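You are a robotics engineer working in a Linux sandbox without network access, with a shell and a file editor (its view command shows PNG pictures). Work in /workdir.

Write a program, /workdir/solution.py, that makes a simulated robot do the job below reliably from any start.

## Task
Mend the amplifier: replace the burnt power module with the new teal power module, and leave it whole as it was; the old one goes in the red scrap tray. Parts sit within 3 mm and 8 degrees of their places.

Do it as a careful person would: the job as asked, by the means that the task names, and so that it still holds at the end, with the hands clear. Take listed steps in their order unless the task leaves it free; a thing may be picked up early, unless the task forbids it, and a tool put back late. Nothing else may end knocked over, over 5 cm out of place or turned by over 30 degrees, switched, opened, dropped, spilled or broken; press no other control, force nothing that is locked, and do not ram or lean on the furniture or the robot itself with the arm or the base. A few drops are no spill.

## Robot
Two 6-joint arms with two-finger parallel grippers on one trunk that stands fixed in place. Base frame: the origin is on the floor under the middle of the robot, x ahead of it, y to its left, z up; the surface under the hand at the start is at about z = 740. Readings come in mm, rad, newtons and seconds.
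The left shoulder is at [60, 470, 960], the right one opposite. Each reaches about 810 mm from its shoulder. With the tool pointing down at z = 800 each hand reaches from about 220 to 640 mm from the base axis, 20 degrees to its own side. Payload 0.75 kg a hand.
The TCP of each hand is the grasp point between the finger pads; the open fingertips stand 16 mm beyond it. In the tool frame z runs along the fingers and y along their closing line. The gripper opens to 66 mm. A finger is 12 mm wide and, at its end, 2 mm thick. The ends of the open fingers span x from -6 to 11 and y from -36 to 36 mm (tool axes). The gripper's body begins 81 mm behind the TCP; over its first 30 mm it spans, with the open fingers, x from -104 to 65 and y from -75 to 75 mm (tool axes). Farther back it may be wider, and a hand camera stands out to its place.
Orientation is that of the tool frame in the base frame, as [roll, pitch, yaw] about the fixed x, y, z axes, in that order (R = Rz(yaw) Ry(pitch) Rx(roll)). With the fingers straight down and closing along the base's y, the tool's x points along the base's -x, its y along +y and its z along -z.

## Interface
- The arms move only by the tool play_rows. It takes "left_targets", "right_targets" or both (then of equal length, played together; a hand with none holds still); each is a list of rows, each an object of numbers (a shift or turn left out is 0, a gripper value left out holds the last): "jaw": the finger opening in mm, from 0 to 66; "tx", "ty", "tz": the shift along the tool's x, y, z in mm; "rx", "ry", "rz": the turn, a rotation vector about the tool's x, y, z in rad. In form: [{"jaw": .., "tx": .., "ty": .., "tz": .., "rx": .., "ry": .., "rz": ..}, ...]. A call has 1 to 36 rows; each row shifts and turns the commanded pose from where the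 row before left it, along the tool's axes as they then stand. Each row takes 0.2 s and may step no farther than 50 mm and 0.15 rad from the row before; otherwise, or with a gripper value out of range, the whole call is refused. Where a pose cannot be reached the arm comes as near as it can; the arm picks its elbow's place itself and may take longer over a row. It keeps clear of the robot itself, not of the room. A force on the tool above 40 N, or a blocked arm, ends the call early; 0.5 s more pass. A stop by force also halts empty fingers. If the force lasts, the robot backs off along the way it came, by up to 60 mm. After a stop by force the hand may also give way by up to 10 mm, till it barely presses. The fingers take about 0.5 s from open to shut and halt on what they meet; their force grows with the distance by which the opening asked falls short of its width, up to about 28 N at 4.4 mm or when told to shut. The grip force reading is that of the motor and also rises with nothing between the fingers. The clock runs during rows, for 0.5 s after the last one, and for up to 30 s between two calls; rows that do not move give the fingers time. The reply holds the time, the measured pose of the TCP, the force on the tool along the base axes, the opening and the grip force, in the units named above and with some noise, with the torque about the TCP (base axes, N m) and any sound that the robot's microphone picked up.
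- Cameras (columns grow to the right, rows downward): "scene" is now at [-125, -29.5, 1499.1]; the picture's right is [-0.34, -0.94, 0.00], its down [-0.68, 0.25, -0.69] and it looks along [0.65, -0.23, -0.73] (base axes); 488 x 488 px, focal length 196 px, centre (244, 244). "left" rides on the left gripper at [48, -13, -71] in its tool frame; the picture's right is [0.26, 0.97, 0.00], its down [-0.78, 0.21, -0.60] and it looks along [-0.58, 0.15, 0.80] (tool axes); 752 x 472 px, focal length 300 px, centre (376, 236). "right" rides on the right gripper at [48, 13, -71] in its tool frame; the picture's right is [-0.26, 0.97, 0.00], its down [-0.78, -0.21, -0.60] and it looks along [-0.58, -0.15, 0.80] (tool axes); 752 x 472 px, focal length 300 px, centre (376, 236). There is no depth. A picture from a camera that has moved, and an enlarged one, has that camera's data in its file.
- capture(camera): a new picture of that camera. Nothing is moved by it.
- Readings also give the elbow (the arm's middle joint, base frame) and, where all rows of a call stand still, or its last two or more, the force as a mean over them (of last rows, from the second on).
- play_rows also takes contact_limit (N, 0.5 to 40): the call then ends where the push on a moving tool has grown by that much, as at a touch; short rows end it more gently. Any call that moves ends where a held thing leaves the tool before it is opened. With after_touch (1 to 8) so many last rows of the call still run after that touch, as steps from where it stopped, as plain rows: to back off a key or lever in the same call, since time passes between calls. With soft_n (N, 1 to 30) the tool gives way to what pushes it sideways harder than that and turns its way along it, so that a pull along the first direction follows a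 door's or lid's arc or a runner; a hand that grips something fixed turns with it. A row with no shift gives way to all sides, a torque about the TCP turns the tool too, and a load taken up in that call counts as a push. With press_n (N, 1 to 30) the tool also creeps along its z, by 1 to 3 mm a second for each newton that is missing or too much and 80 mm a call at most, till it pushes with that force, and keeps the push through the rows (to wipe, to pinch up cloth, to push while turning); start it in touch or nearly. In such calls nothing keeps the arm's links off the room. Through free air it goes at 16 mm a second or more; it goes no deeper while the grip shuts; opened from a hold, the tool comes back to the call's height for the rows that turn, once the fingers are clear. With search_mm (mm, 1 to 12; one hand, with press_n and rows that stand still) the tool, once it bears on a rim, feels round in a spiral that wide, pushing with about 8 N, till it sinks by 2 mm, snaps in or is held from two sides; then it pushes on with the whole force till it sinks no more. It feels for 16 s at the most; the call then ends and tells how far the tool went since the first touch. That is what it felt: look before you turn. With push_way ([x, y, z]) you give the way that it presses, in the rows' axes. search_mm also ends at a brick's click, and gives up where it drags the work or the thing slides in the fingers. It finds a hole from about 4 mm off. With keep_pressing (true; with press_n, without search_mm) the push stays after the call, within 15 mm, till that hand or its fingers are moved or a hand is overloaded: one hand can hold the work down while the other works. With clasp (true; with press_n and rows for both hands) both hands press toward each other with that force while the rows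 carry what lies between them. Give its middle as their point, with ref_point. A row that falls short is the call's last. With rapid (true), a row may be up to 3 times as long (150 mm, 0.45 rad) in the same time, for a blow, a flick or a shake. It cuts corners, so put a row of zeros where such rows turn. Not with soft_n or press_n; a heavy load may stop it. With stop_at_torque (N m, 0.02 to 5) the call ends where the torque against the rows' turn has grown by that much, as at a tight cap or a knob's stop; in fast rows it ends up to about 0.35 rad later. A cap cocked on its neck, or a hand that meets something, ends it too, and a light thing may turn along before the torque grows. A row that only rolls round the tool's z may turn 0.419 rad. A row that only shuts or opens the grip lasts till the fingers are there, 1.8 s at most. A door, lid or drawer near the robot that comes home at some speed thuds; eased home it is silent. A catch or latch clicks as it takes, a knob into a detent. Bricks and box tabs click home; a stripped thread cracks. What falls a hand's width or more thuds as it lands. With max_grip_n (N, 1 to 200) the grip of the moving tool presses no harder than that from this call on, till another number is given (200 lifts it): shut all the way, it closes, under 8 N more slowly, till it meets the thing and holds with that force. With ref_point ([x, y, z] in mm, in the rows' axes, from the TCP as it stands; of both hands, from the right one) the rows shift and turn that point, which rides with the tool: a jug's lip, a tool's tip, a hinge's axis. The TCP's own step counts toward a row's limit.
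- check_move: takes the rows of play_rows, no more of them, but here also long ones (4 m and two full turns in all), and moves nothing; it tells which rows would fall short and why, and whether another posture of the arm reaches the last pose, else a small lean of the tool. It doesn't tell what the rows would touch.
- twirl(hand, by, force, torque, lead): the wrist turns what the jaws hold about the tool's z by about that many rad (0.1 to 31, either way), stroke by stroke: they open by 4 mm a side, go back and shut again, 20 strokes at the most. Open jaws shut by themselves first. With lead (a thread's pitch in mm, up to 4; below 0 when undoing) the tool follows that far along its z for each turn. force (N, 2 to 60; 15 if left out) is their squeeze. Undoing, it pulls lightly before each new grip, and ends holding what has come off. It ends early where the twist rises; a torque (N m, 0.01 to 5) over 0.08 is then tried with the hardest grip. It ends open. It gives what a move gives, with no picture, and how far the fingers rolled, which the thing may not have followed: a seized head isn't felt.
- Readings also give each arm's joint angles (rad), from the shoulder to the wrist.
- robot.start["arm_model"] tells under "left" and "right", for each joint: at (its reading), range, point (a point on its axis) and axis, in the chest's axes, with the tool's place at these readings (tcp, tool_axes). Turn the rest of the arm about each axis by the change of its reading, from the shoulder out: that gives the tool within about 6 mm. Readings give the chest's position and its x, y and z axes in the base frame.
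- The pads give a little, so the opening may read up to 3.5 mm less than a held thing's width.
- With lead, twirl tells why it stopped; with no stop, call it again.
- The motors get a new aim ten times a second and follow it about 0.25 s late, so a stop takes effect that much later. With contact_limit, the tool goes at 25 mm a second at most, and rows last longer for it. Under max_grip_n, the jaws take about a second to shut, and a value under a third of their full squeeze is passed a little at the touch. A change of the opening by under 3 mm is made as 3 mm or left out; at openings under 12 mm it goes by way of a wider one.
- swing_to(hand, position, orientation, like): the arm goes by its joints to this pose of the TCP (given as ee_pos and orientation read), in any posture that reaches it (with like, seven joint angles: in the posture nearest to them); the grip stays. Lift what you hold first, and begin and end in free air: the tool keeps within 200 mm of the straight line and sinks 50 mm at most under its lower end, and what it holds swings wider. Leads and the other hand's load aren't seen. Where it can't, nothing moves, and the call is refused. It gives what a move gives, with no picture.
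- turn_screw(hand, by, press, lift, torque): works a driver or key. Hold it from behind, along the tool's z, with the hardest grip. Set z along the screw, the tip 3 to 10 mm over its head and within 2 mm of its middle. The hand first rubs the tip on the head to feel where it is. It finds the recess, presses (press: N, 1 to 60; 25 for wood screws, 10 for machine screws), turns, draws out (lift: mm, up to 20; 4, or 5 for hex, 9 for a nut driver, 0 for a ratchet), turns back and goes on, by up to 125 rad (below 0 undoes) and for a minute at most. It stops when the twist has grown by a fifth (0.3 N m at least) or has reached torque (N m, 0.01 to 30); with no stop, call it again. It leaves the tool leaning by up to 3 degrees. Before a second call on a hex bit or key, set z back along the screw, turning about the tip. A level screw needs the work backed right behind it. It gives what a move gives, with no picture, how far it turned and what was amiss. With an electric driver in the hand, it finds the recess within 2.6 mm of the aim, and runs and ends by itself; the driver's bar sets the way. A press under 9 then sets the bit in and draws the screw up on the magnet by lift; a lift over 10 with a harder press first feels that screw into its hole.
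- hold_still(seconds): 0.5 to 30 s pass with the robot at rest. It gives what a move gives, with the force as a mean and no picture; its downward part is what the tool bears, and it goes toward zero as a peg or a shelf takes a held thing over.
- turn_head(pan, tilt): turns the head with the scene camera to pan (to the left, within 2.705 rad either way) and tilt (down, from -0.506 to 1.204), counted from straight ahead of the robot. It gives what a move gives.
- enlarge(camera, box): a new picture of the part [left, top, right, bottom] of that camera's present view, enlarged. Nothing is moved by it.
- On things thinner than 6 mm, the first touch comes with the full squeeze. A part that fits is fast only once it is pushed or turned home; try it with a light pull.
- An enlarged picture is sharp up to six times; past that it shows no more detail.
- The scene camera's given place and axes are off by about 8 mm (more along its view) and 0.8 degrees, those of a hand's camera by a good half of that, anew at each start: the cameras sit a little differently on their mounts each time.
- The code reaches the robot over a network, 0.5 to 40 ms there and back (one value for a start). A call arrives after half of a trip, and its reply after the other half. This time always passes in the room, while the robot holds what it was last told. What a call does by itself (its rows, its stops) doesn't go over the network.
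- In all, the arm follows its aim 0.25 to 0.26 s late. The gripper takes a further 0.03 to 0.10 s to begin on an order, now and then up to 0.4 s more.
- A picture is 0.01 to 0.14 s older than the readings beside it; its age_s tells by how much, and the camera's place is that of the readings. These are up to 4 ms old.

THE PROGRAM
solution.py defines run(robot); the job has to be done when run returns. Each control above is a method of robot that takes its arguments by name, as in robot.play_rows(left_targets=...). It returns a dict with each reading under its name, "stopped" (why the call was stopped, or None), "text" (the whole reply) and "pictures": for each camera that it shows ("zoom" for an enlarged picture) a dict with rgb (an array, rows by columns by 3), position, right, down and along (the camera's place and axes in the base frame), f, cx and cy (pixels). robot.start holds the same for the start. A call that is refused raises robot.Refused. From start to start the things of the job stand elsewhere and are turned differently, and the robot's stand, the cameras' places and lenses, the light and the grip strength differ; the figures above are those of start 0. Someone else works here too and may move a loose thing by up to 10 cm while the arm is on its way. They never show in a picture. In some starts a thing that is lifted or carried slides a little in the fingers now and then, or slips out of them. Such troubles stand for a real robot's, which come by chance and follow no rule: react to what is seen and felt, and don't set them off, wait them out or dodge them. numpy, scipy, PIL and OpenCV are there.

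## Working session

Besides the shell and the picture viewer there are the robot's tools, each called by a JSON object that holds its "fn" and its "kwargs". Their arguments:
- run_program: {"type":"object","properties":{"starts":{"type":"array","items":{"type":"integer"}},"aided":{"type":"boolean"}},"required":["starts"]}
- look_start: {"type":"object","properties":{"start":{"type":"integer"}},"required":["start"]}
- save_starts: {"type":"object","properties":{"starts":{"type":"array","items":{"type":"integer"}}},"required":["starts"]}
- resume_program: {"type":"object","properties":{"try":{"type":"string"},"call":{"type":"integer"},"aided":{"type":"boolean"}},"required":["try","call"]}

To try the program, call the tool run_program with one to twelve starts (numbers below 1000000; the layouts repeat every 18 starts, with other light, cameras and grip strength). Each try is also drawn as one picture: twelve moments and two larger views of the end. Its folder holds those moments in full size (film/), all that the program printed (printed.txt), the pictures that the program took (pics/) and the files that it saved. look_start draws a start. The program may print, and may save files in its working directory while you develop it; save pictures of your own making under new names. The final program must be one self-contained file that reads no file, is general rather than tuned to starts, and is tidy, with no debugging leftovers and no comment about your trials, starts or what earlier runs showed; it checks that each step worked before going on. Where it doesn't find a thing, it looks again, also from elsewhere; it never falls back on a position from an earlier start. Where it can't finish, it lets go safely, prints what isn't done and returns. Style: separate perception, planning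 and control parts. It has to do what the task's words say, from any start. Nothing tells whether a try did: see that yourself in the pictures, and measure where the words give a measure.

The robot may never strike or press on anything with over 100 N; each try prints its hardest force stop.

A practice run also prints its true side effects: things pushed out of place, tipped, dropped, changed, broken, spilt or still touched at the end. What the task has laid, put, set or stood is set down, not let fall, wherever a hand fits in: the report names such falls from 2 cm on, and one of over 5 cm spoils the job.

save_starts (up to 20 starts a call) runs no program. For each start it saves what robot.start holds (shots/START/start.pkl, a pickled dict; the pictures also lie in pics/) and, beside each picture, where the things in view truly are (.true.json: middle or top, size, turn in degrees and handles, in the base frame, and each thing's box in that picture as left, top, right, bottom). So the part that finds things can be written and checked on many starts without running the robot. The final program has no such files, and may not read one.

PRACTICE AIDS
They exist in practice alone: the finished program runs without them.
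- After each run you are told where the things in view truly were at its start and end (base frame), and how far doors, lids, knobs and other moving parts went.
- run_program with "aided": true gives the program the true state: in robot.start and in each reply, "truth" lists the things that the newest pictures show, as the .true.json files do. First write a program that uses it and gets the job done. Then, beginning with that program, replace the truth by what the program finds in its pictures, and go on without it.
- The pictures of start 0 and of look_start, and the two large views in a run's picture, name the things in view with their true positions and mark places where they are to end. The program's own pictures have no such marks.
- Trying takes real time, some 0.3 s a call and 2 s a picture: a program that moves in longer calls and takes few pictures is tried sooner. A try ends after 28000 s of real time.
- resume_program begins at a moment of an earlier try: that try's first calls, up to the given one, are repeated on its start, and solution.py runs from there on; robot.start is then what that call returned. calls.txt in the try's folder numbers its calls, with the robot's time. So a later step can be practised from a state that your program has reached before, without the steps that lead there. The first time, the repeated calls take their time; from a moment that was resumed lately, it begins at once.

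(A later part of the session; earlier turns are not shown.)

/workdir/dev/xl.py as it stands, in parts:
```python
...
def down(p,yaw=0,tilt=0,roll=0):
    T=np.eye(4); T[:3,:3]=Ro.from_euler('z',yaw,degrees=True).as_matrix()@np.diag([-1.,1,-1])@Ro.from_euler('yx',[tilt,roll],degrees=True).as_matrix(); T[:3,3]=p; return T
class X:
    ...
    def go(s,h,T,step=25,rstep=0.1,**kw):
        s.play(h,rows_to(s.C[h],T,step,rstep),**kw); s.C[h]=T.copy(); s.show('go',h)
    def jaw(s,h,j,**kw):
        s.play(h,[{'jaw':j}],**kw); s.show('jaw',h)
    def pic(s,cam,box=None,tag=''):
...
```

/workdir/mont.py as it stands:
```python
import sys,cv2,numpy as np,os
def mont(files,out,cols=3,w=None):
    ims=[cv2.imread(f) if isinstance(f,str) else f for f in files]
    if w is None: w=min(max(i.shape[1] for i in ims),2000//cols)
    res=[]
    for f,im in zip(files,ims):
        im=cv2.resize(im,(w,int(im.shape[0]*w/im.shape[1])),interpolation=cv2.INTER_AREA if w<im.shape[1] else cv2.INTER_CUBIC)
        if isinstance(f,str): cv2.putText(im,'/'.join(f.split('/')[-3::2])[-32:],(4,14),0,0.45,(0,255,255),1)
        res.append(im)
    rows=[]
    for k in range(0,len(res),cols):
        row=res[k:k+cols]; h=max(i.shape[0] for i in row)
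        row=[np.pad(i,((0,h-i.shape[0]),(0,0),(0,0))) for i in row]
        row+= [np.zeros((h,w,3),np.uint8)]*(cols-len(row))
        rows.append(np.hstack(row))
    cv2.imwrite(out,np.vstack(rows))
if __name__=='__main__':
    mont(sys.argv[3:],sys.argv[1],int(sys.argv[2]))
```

View /workdir/tmp/m.png

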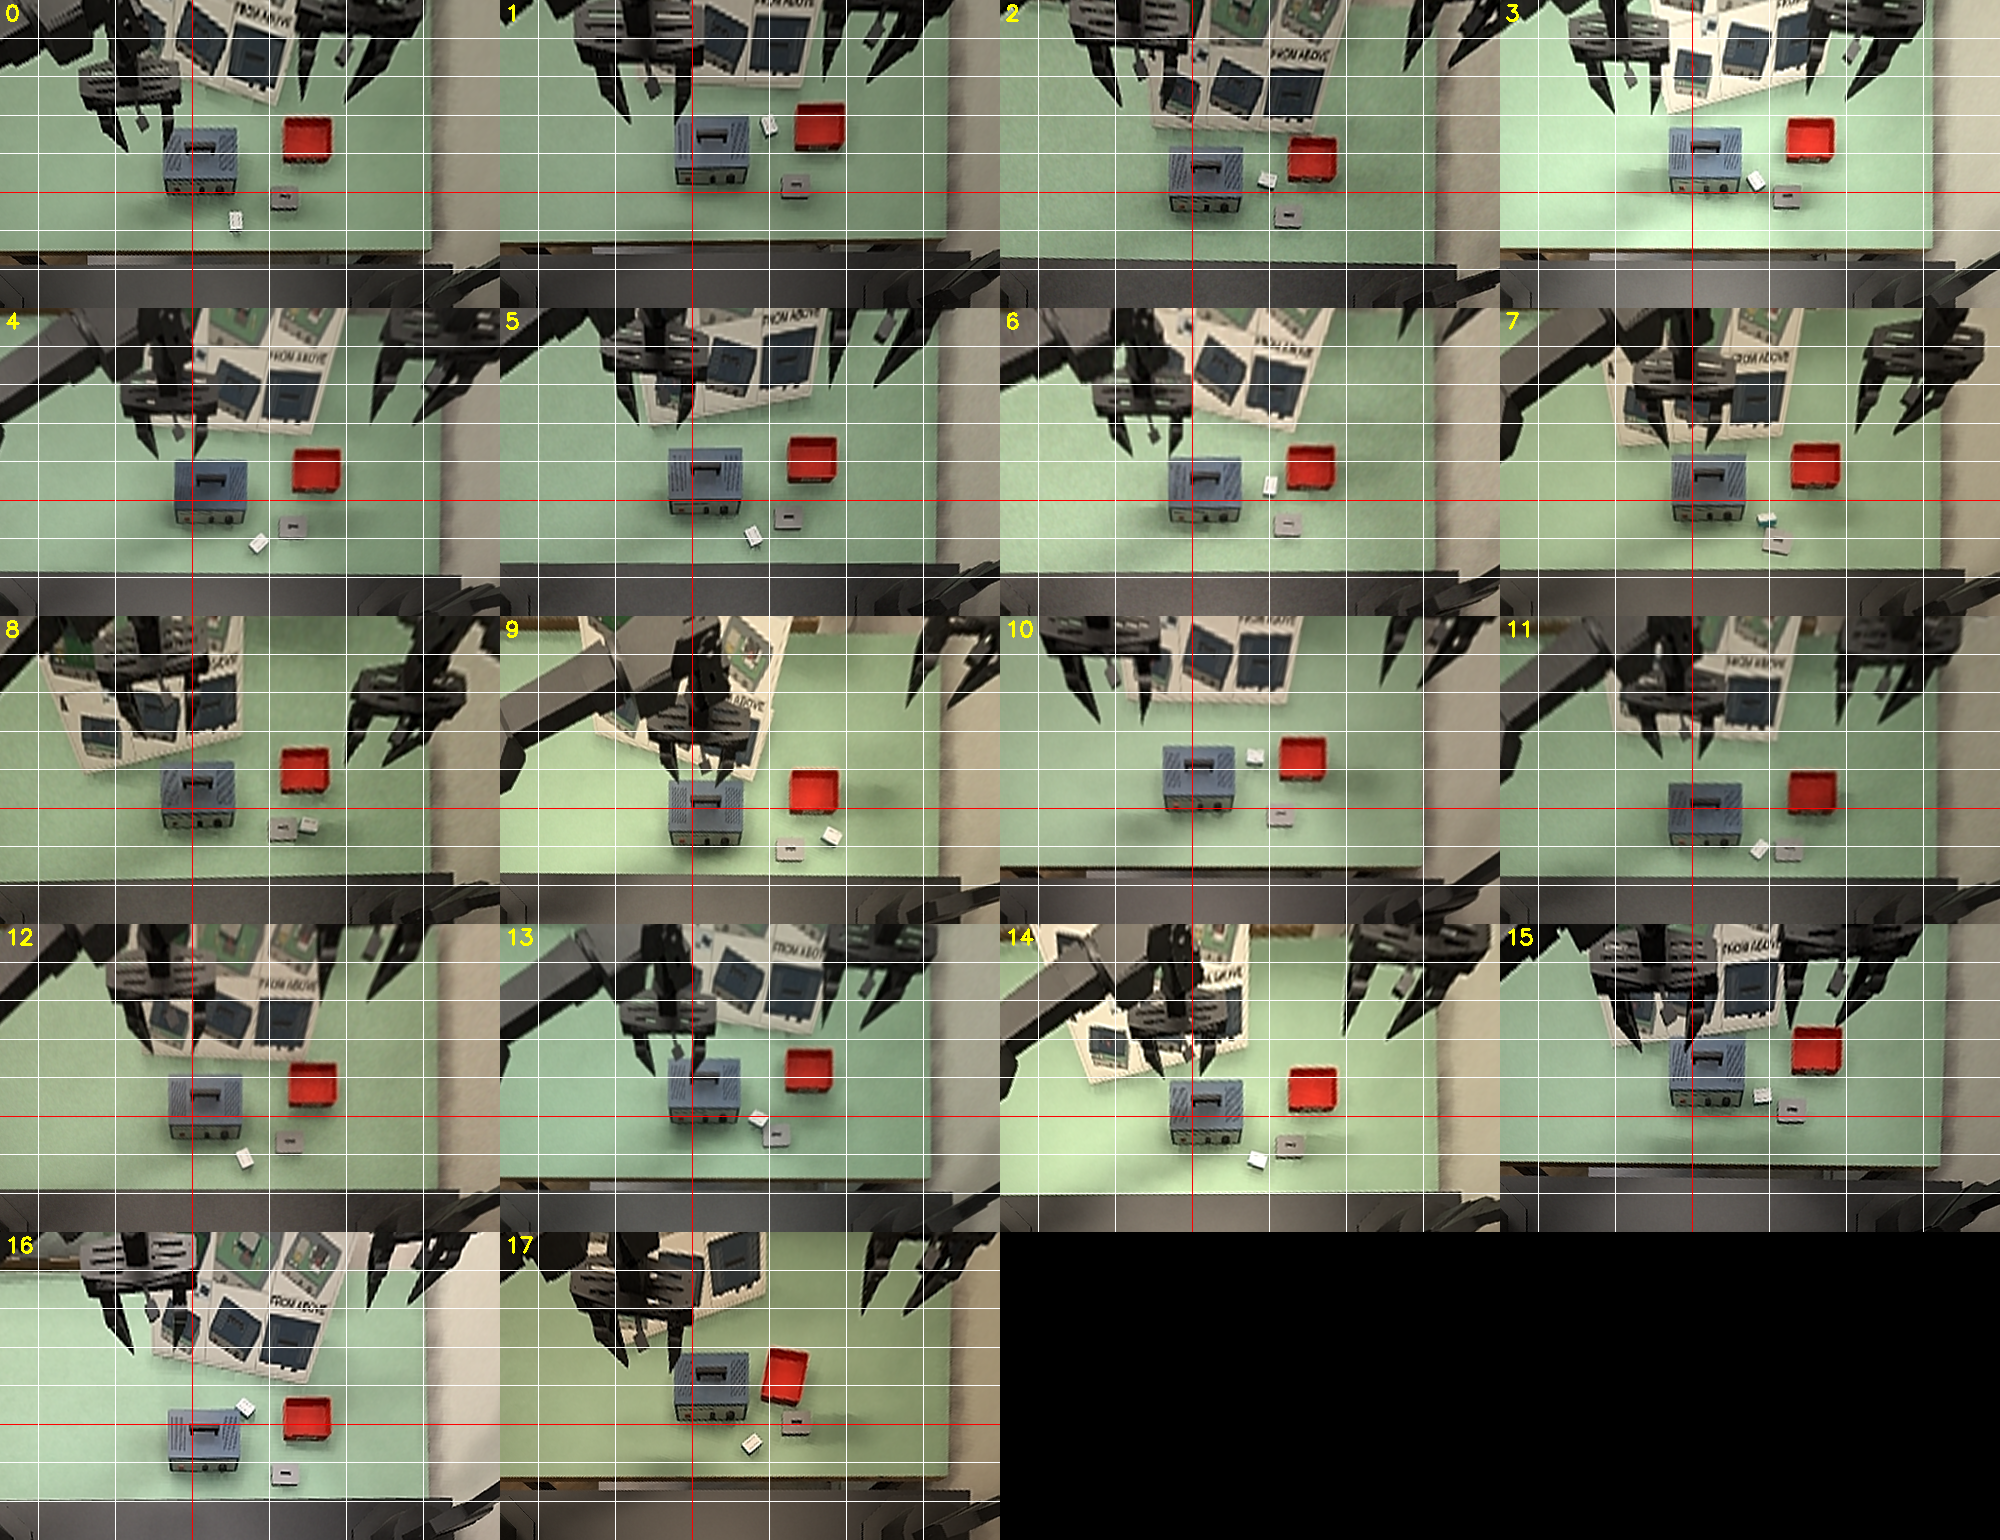

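{"fn": "run_program", "kwargs": {"starts": [16], "aided": true}}

```text
start 16: the program ran to its end; ended at 41 s after 46 calls; force stops 0; side effects: none; picture: runs/005_start16/film.png
truly, at the start (base frame, mm): teal power module middle [456.0, -140.0, 750.0], turned -131.0 degrees; amplifier lid middle [355.0, -30.0, 810.0], turned -90.0 degrees; red scrap tray top [425.0, -300.0, 744.0], turned -90.0 degrees; red scrap tray middle [425.0, -300.0, 753.0], turned -90.0 degrees; amplifier middle [349.0, -30.0, 770.0], turned -90.0 degrees; module carrier middle [285.0, -245.0, 746.0], turned -90.0 degrees; leaflet middle [665.0, -119.0, 873.0], turned -102.0 degrees
truly, at the end (base frame, mm): teal power module middle [456.0, -140.0, 750.0], turned -131.0 degrees; heat sink middle [360.0, -61.0, 782.0], turned -87.0 degrees; amplifier lid middle [361.0, -457.0, 756.0], turned -84.0 degrees; red scrap tray top [425.0, -300.0, 744.0], turned -90.0 degrees; amplifier middle [353.0, -33.0, 770.0], turned -87.0 degrees; module carrier middle [285.0, -245.0, 746.0], turned -90.0 degrees; red scrap tray middle [425.0, -300.0, 753.0], turned -90.0 degrees; leaflet middle [665.0, -119.0, 873.0], turned -102.0 degrees
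 1.15]
stopped in row 12 (right hand): the force on the tool changed by as much as was asked; the commanded pose now lies on the row's line, as far along as the tool got
still 25.1 [ 360.5 -458.4  768.8] [  5.5   1.6 -21.2] [ 0.4  -1.12 -0.13] [-0.4, 0.2, 4.3] 13.5 30.2 None {}
jaw 26.2 [ 360.5 -458.5  768.8] [  5.5   1.5 -21.2] [ 0.4  -1.12 -0.13] [1.3, -0.3, 0.1] 66.0 0.1 None {}
go 28.0 [ 351.  -460.5  893.1] [-4.  -0.5 -6.9] [ 0.23  1.01 -0.18] [-0.4, 1.0, -7.0] 66.0 0.1 None {}
go 32.0 [305.5 -64.2 895.8] [ 0.5 -4.2 -4.2] [-0.49 -0.4   0.32] [-6.2, -10.4, -0.6] 66.0 0.1 None {}
go 34.3 [ 313.5 -102.4  884.6] [ -1.5  -2.4 -15.4] [-2.21  0.79 -0.08] [7.5, 11.8, -1.5] 66.0 0.0 None {}
go 36.6 [ 351.4 -132.3  884.7] [ -3.6  -2.3 -15.3] [-2.12  0.9  -0.14] [-1.0, -0.9, -6.5] 66.0 0.2 None {}
go 37.7 [354.4 -96.8 868.6] [-0.6 -6.8 -1.4] [-1.09 -0.02 -0.01] [-6.8, -9.5, 0.8] 66.0 0.1 None {}
go 38.8 [356.  -64.7 847.2] [ 1.  -4.7 -2.8] [-0.86 -0.32 -0.07] [-7.3, -11.6, 0.2] 66.0 0.1 None {}
go 39.9 [355.5 -34.7 847.4] [ 0.5 -4.7 -2.6] [-0.86 -0.32 -0.01] [-7.6, -12.7, 0.7] 66.0 0.1 None {}
go 41.0 [351.  -63.1 810.2] [ -4.   -3.1 -19.8] [-2.52  0.89 -0.09] [8.9, 13.5, -3.7] 66.0 0.2 None {}
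{'teal power module': {'name': 'teal power module', 'centre': [456.0, -140.0, 750.0], 'size': [44.0, 32.0, 20.0], 'yaw': -131.0, 'tilt': 0, 'foot_top_z': [740.0, 760.0]}, 'amplifier lid': {'name': 'amplifier lid', 'centre': [361.0, -457.0, 756.0], 'size': [176.0, 120.0, 32.0], 'yaw': -84.0, 'tilt': 0, 'foot_top_z': [740.0, 772.0]}, 'red scrap tray': {'name': 'red scrap tray', 'centre': [425.0, -300.0, 753.0], 'size': [120.0, 100.0, 26.0], 'yaw': -90.0, 'tilt': 0, 'foot_top_z': [740.0, 766.0]}, 'amplifier': {'name': 'amplifier', 'centre': [353.0, -33.0, 770.0], 'size': [176.0, 132.0, 60.0], 'yaw': -87.0, 'tilt': 0, 'foot_top_z': [740.0, 800.0]}, 'module carrier': {'name': 'module carrier', 'centre': [285.0, -245.0, 746.0], 'size': [70.0, 56.0, 12.0], 'yaw': -90.0, 'tilt': 0, 'foot_top_z': [740.0, 752.0]}, 'leaflet': {'name': 'leaflet', 'centre': [665.0, -119.0, 873.0], 'size': [420.0, 193.0, 265.0], 'yaw': -102.0, 'tilt': 0, 'foot_top_z': [740.0, 1005.0]}, 'heat sink': {'name': 'heat sink', 'centre': [360.0, -61.0, 782.0], 'size': [76.0, 40.0, 20.0], 'yaw': -87.0, 'tilt': 0, 'foot_top_z': [772.0, 792.0]}, 'burnt power module': {'name': 'burnt power module', 'centre': [360.0, -61.0, 762.0], 'size': [44.0, 32.0, 20.0], 'yaw': -87.0, 'tilt': 0, 'foot_top_z': [752.0, 772.0]}}
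```

```bash
cd /workdir; head -42 runs/005_start16/printed.txt | cut -c1-220| grep -v '^left'; ls runs/005_start16/*.png | tr '\n' ' '; python3 mont.py tmp/m.png 3 runs/005_start16/p0{02,05,08,10,11,13,15,17,19,21,23,24}*.png
```

```text
go 2.6 [280.5 298.1 997.3] [ 0.5 -1.9 -2.7] [-0.02  0.57  0.21] [8.5, -6.2, 3.6] 66.0 0.1 None {}
go 4.7 [ 301.3 -299.6  997.9] [ 1.3  0.4 -2.1] [-0.54  0.59 -0.62] [9.5, 5.8, 2.0] 66.0 0.1 None {}
go 7.9 [356.7 -34.3 871.4] [ 1.7 -4.3  1.4] [-0.29 -0.49 -0.47] [-8.3, -12.1, -0.5] 66.0 0.0 None {}
jaw 8.8 [357.3 -32.7 871.4] [ 2.3 -2.7  1.4] [-0.46 -0.49 -0.41] [-9.5, -13.4, -0.9] 40.0 0.1 None {}
go 10.4 [358.2 -30.  826.3] [3.2 0.  4.3] [-0.34 -0.61 -0.18] [1.2, 1.0, 2.6] 40.0 0.0 None {}
jaw 11.4 [355.5 -29.4 824.5] [0.5 0.6 2.5] [-0.4  -0.49 -0.47] [2.2, 4.0, 7.3] 13.5 30.1 None {}
go 13.0 [354.2 -31.7 827.3] [ -0.8  -1.7 -14.7] [-1.2   0.03 -0.47] [0.1, 1.1, -6.4] 13.5 30.5 None {'heard': 'pop'}
go 15.0 [353.2 -32.8 874.3] [ -1.8  -2.8 -25.7] [-2.52  1.01 -0.09] [-0.2, 0.9, -8.5] 13.5 30.0 None {}
go 19.4 [ 354.1 -459.6  895.9] [-0.9  0.4 -4.1] [ 0.17  0.89 -0.01] [10.1, 0.6, -4.1] 13.5 29.1 None {}
go 21.0 [ 360.5 -459.1  796. ] [5.5 0.9 6. ] [ 0.4  -0.89  0.1 ] [1.1, 0.5, 3.5] 13.5 30.0 None {}
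STOP stopped in row 12 (right hand): the force on the tool changed by as much as was asked; the commanded pose now lies on the row's line, as far along as the tool got
touch 23.9 [ 360.5 -458.5  768.8] [  5.5   1.5 -21.2] [ 0.4  -1.12 -0.13] [-0.7, 0.0, 6.0] 13.5 29.8 stopped in row 12 (right hand): the force on the tool changed by as much as was asked; the commanded pose now lies on t
time: 23.9
right_ee_pos: [360.5, -458.5, 768.8]
right_orientation: [-3.122, 0.007, -1.573]
right_contact_force: [-0.7, 0.0, 6.0]
right_wrist_torque: [-0.05, -0.17, -0.01]
right_gripper_width: 13.5
right_grasp_force: 29.8
right_joint angles: [0.035, 0.304, 0.0, 2.314, 0.012, 0.504, -1.545]
right_elbow: [206.9, -465.0, 1228.1]
right joints allow a turn about the tool's z of: [4.538, -1.396]
chest position: [-0.2, 0.2, 960.2]
chest axes: [[1.0, 0.0, 0.0002], [0.0, 1.0, -0.0002], [-0.0002, 0.0002, 1.0]]
head pan, tilt: [-0.033, 1.15]
stopped in row 12 (right hand): the force on the tool changed by as much as was asked; the commanded pose now lies on the row's line, as far along as the tool got
still 25.1 [ 360.5 -458.4  768.8] [  5.5   1.6 -21.2] [ 0.4  -1.12 -0.13] [-0.4, 0.2, 4.3] 13.5 30.2 None {}
jaw 26.2 [ 360.5 -458.5  768.8] [  5.5   1.5 -21.2] [ 0.4  -1.12 -0.13] [1.3, -0.3, 0.1] 66.0 0.1 None {}
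go 28.0 [ 351.  -460.5  893.1] [-4.  -0.5 -6.9] [ 0.23  1.01 -0.18] [-0.4, 1.0, -7.0] 66.0 0.1 None {}
go 32.0 [305.5 -64.2 895.8] [ 0.5 -4.2 -4.2] [-0.49 -0.4   0.32] [-6.2, -10.4, -0.6] 66.0 0.1 None {}
go 34.3 [ 313.5 -102.4  884.6] [ -1.5  -2.4 -15.4] [-2.21  0.79 -0.08] [7.5, 11.8, -1.5] 66.0 0.0 None {}
go 36.6 [ 351.4 -132.3  884.7] [ -3.6  -2.3 -15.3] [-2.12  0.9  -0.14] [-1.0, -0.9, -6.5] 66.0 0.2 None {}
go 37.7 [354.4 -96.8 868.6] [-0.6 -6.8 -1.4] [-1.09 -0.02 -0.01] [-6.8, -9.5, 0.8] 66.0 0.1 None {}
go 38.8 [356.  -64.7 847.2] [ 1.  -4.7 -2.8] [-0.86 -0.32 -0.07] [-7.3, -11.6, 0.2] 66.0 0.1 None {}
runs/005_start16/film.png runs/005_start16/p001_right.png runs/005_start16/p002_right.png runs/005_start16/p003_right.png runs/005_start16/p004_scene.png runs/005_start16/p005_scene_z.png runs/005_start16/p006_right.png runs/005_start16/p007_scene.png runs/005_start16/p008_scene_z.png runs/005_start16/p009_scene.png runs/005_start16/p010_scene_z.png runs/005_start16/p011_right.png runs/005_start16/p012_right.png runs/005_start16/p013_right_z.png runs/005_start16/p014_right.png runs/005_start16/p015_right_z.png runs/005_start16/p016_right.png runs/005_start16/p017_right_z.png runs/005_start16/p018_right.png runs/005_start16/p019_right_z.png runs/005_start16/p020_right.png runs/005_start16/p021_right_z.png runs/005_start16/p022_right.png runs/005_start16/p023_right_z.png runs/005_start16/p024_right.png runs/005_start16/p025_right_z.png 
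```

View /workdir/tmp/m.png

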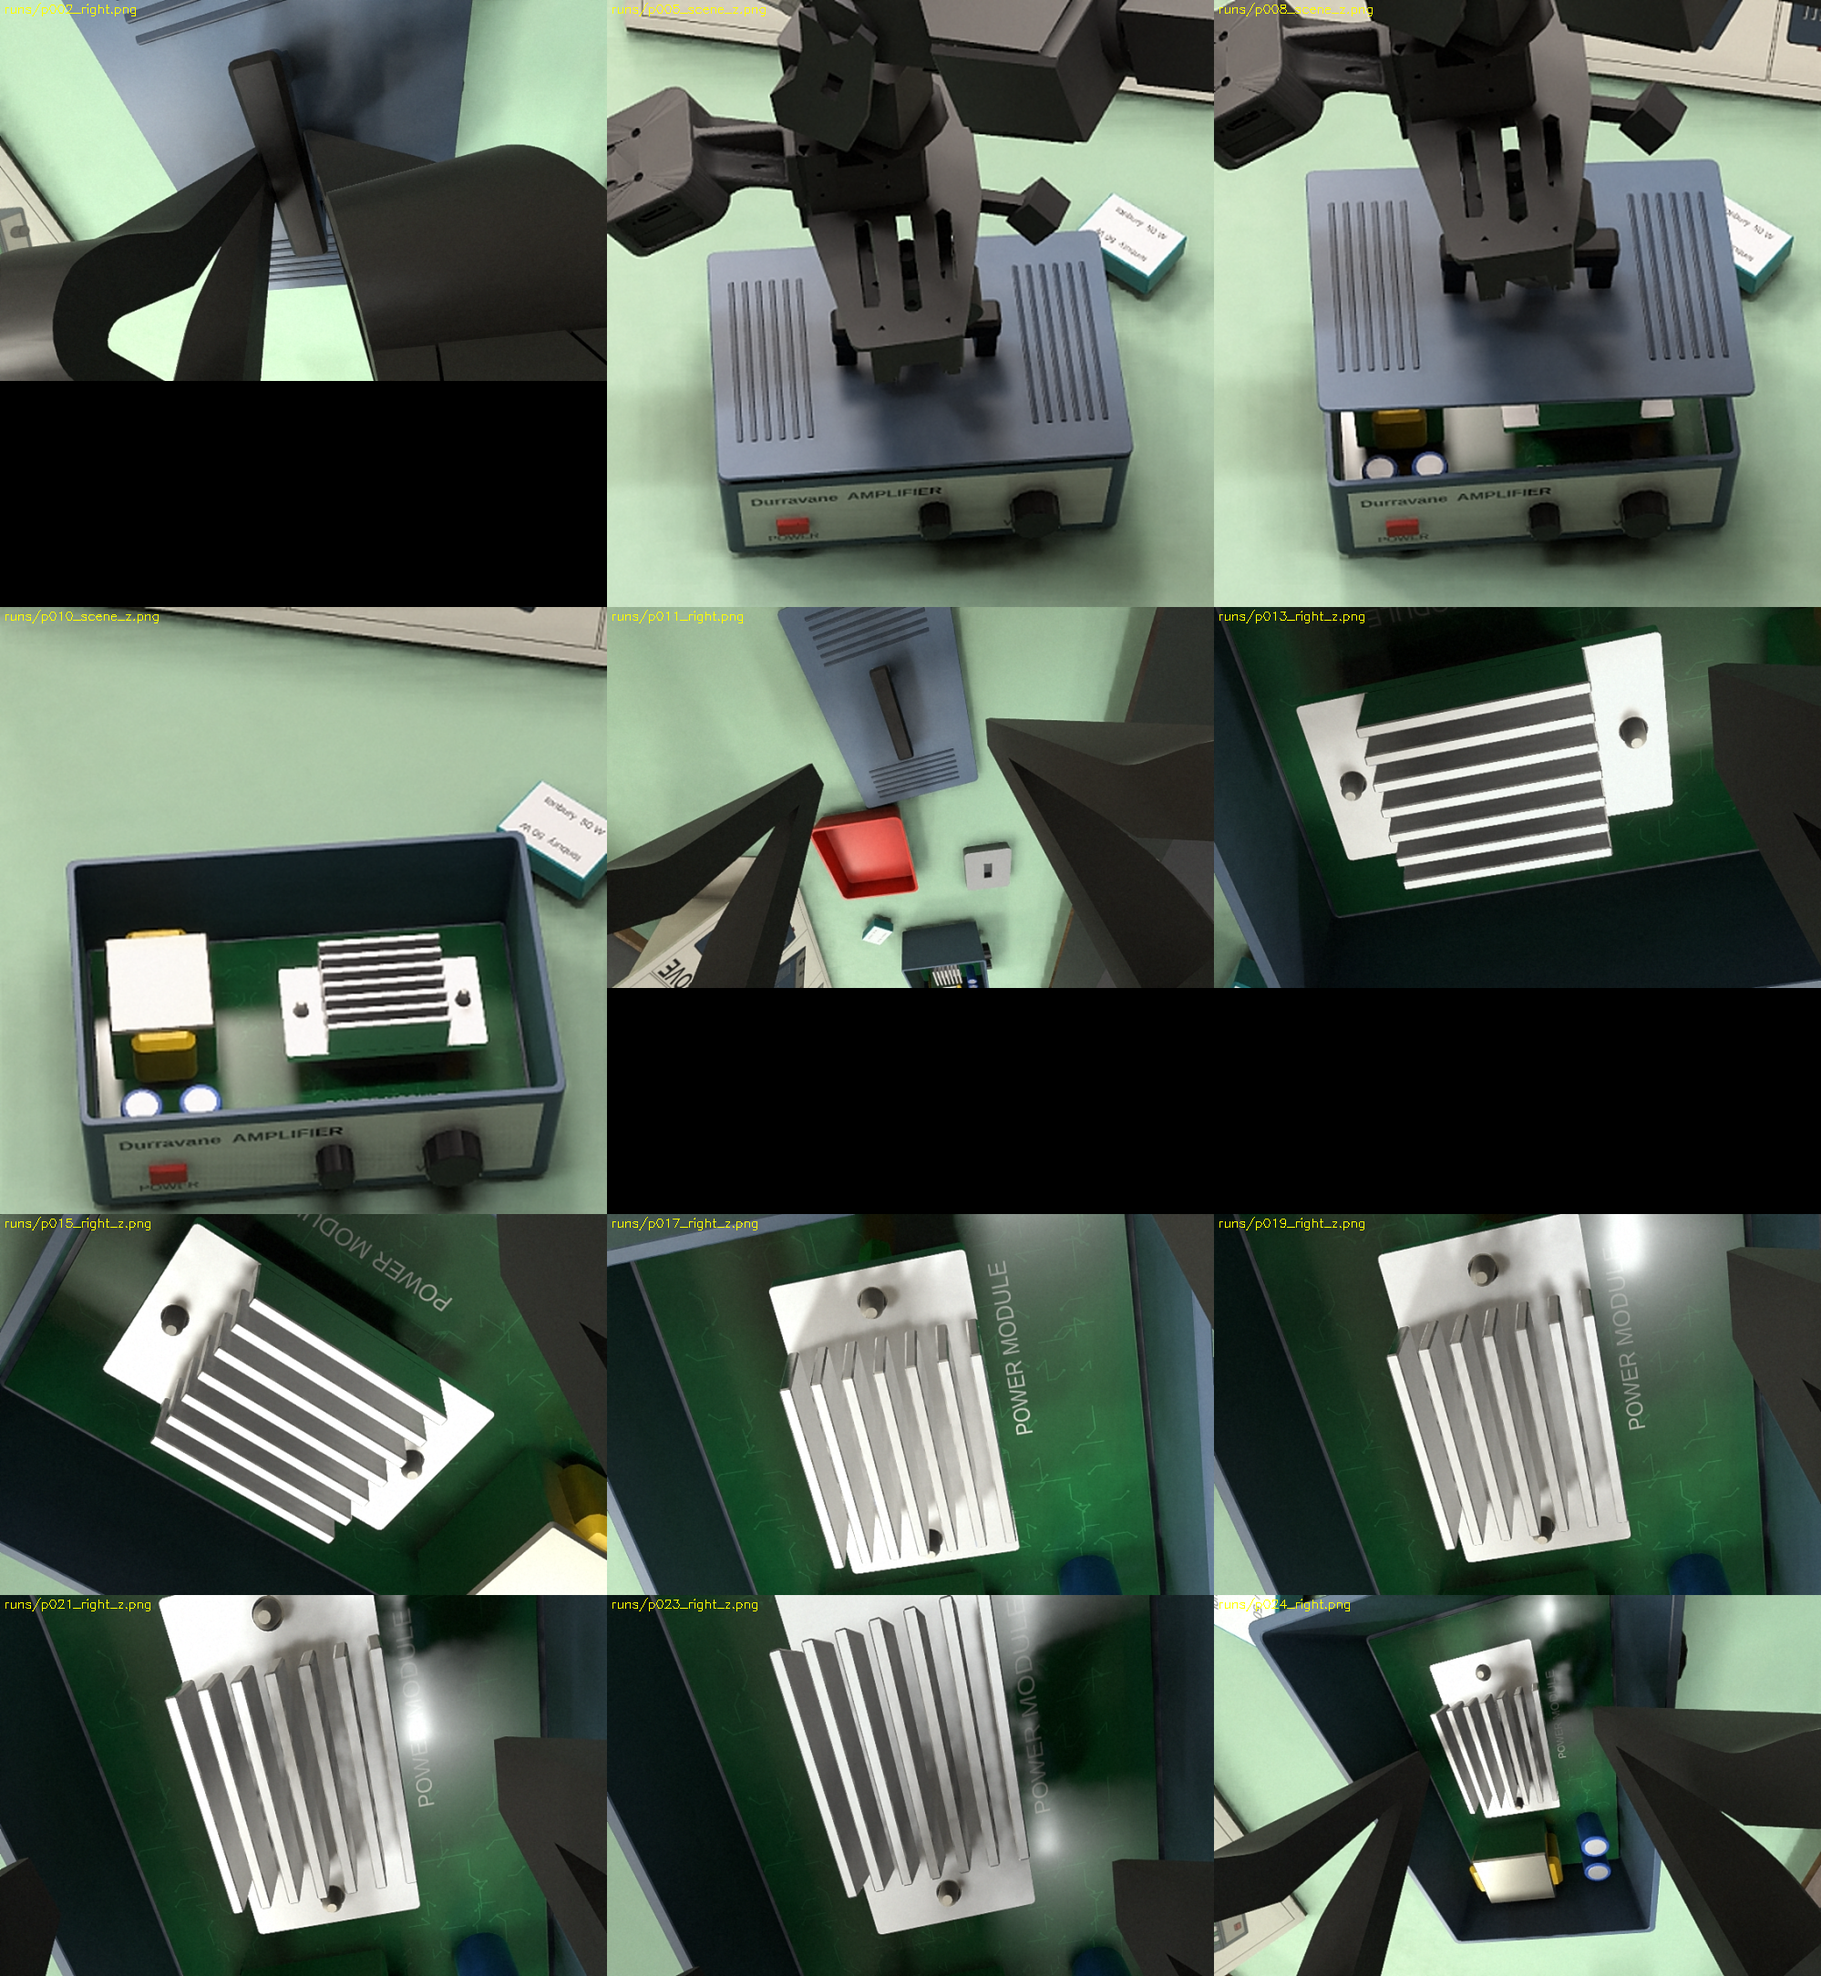

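```bash
cd /workdir; cat > solution.py <<'EOF'
import sys; sys.path.insert(0,'/workdir/dev')
from xl import *
def run(robot):
    x=X(robot)
    L=np.array(x.truth['amplifier lid']['centre'])
    x.go('left',down([280,300,1000]))
    x.go('right',down([330,-430,880],0))
    for j in (66,45,25,10):
        x.jaw('right',j); x.pic('right',tag='_f')
    x.jaw('right',66)
    x.go('right',down([330,-300,930],30))
    rng=np.random.default_rng(int(L[0]+x.r['right_ee_pos'][0]*10))
    for d,yaw,tilt,roll in (([-110,-10,110],0,0,0),([-90,-30,80],0,15,0),([-60,-80,110],45,0,0),([-60,-70,70],45,0,10),([0,-130,110],90,0,0),([0,-90,90],90,0,0),([0,-60,80],90,0,0),([0,-40,70],90,0,0),([0,-60,80],90,0,0),([0,-90,90],90,0,0),([0,-90,60],90,0,0),([0,-90,90],90,15,0),([0,-60,90],90,-15,0),([-20,-90,90],90,0,12),([20,-90,90],90,0,-12),([40,-90,90],120,0,0),([0,-90,90],90,0,0)):
        x.go('right',down(L+d,yaw,tilt,roll))
        x.r=robot.hold_still(seconds=0.5)
        x.pic('right')
    pickle.dump({k:v for k,v in robot.start.items()},open('start.pkl','wb'))
EOF
```

```text
(no output)
```

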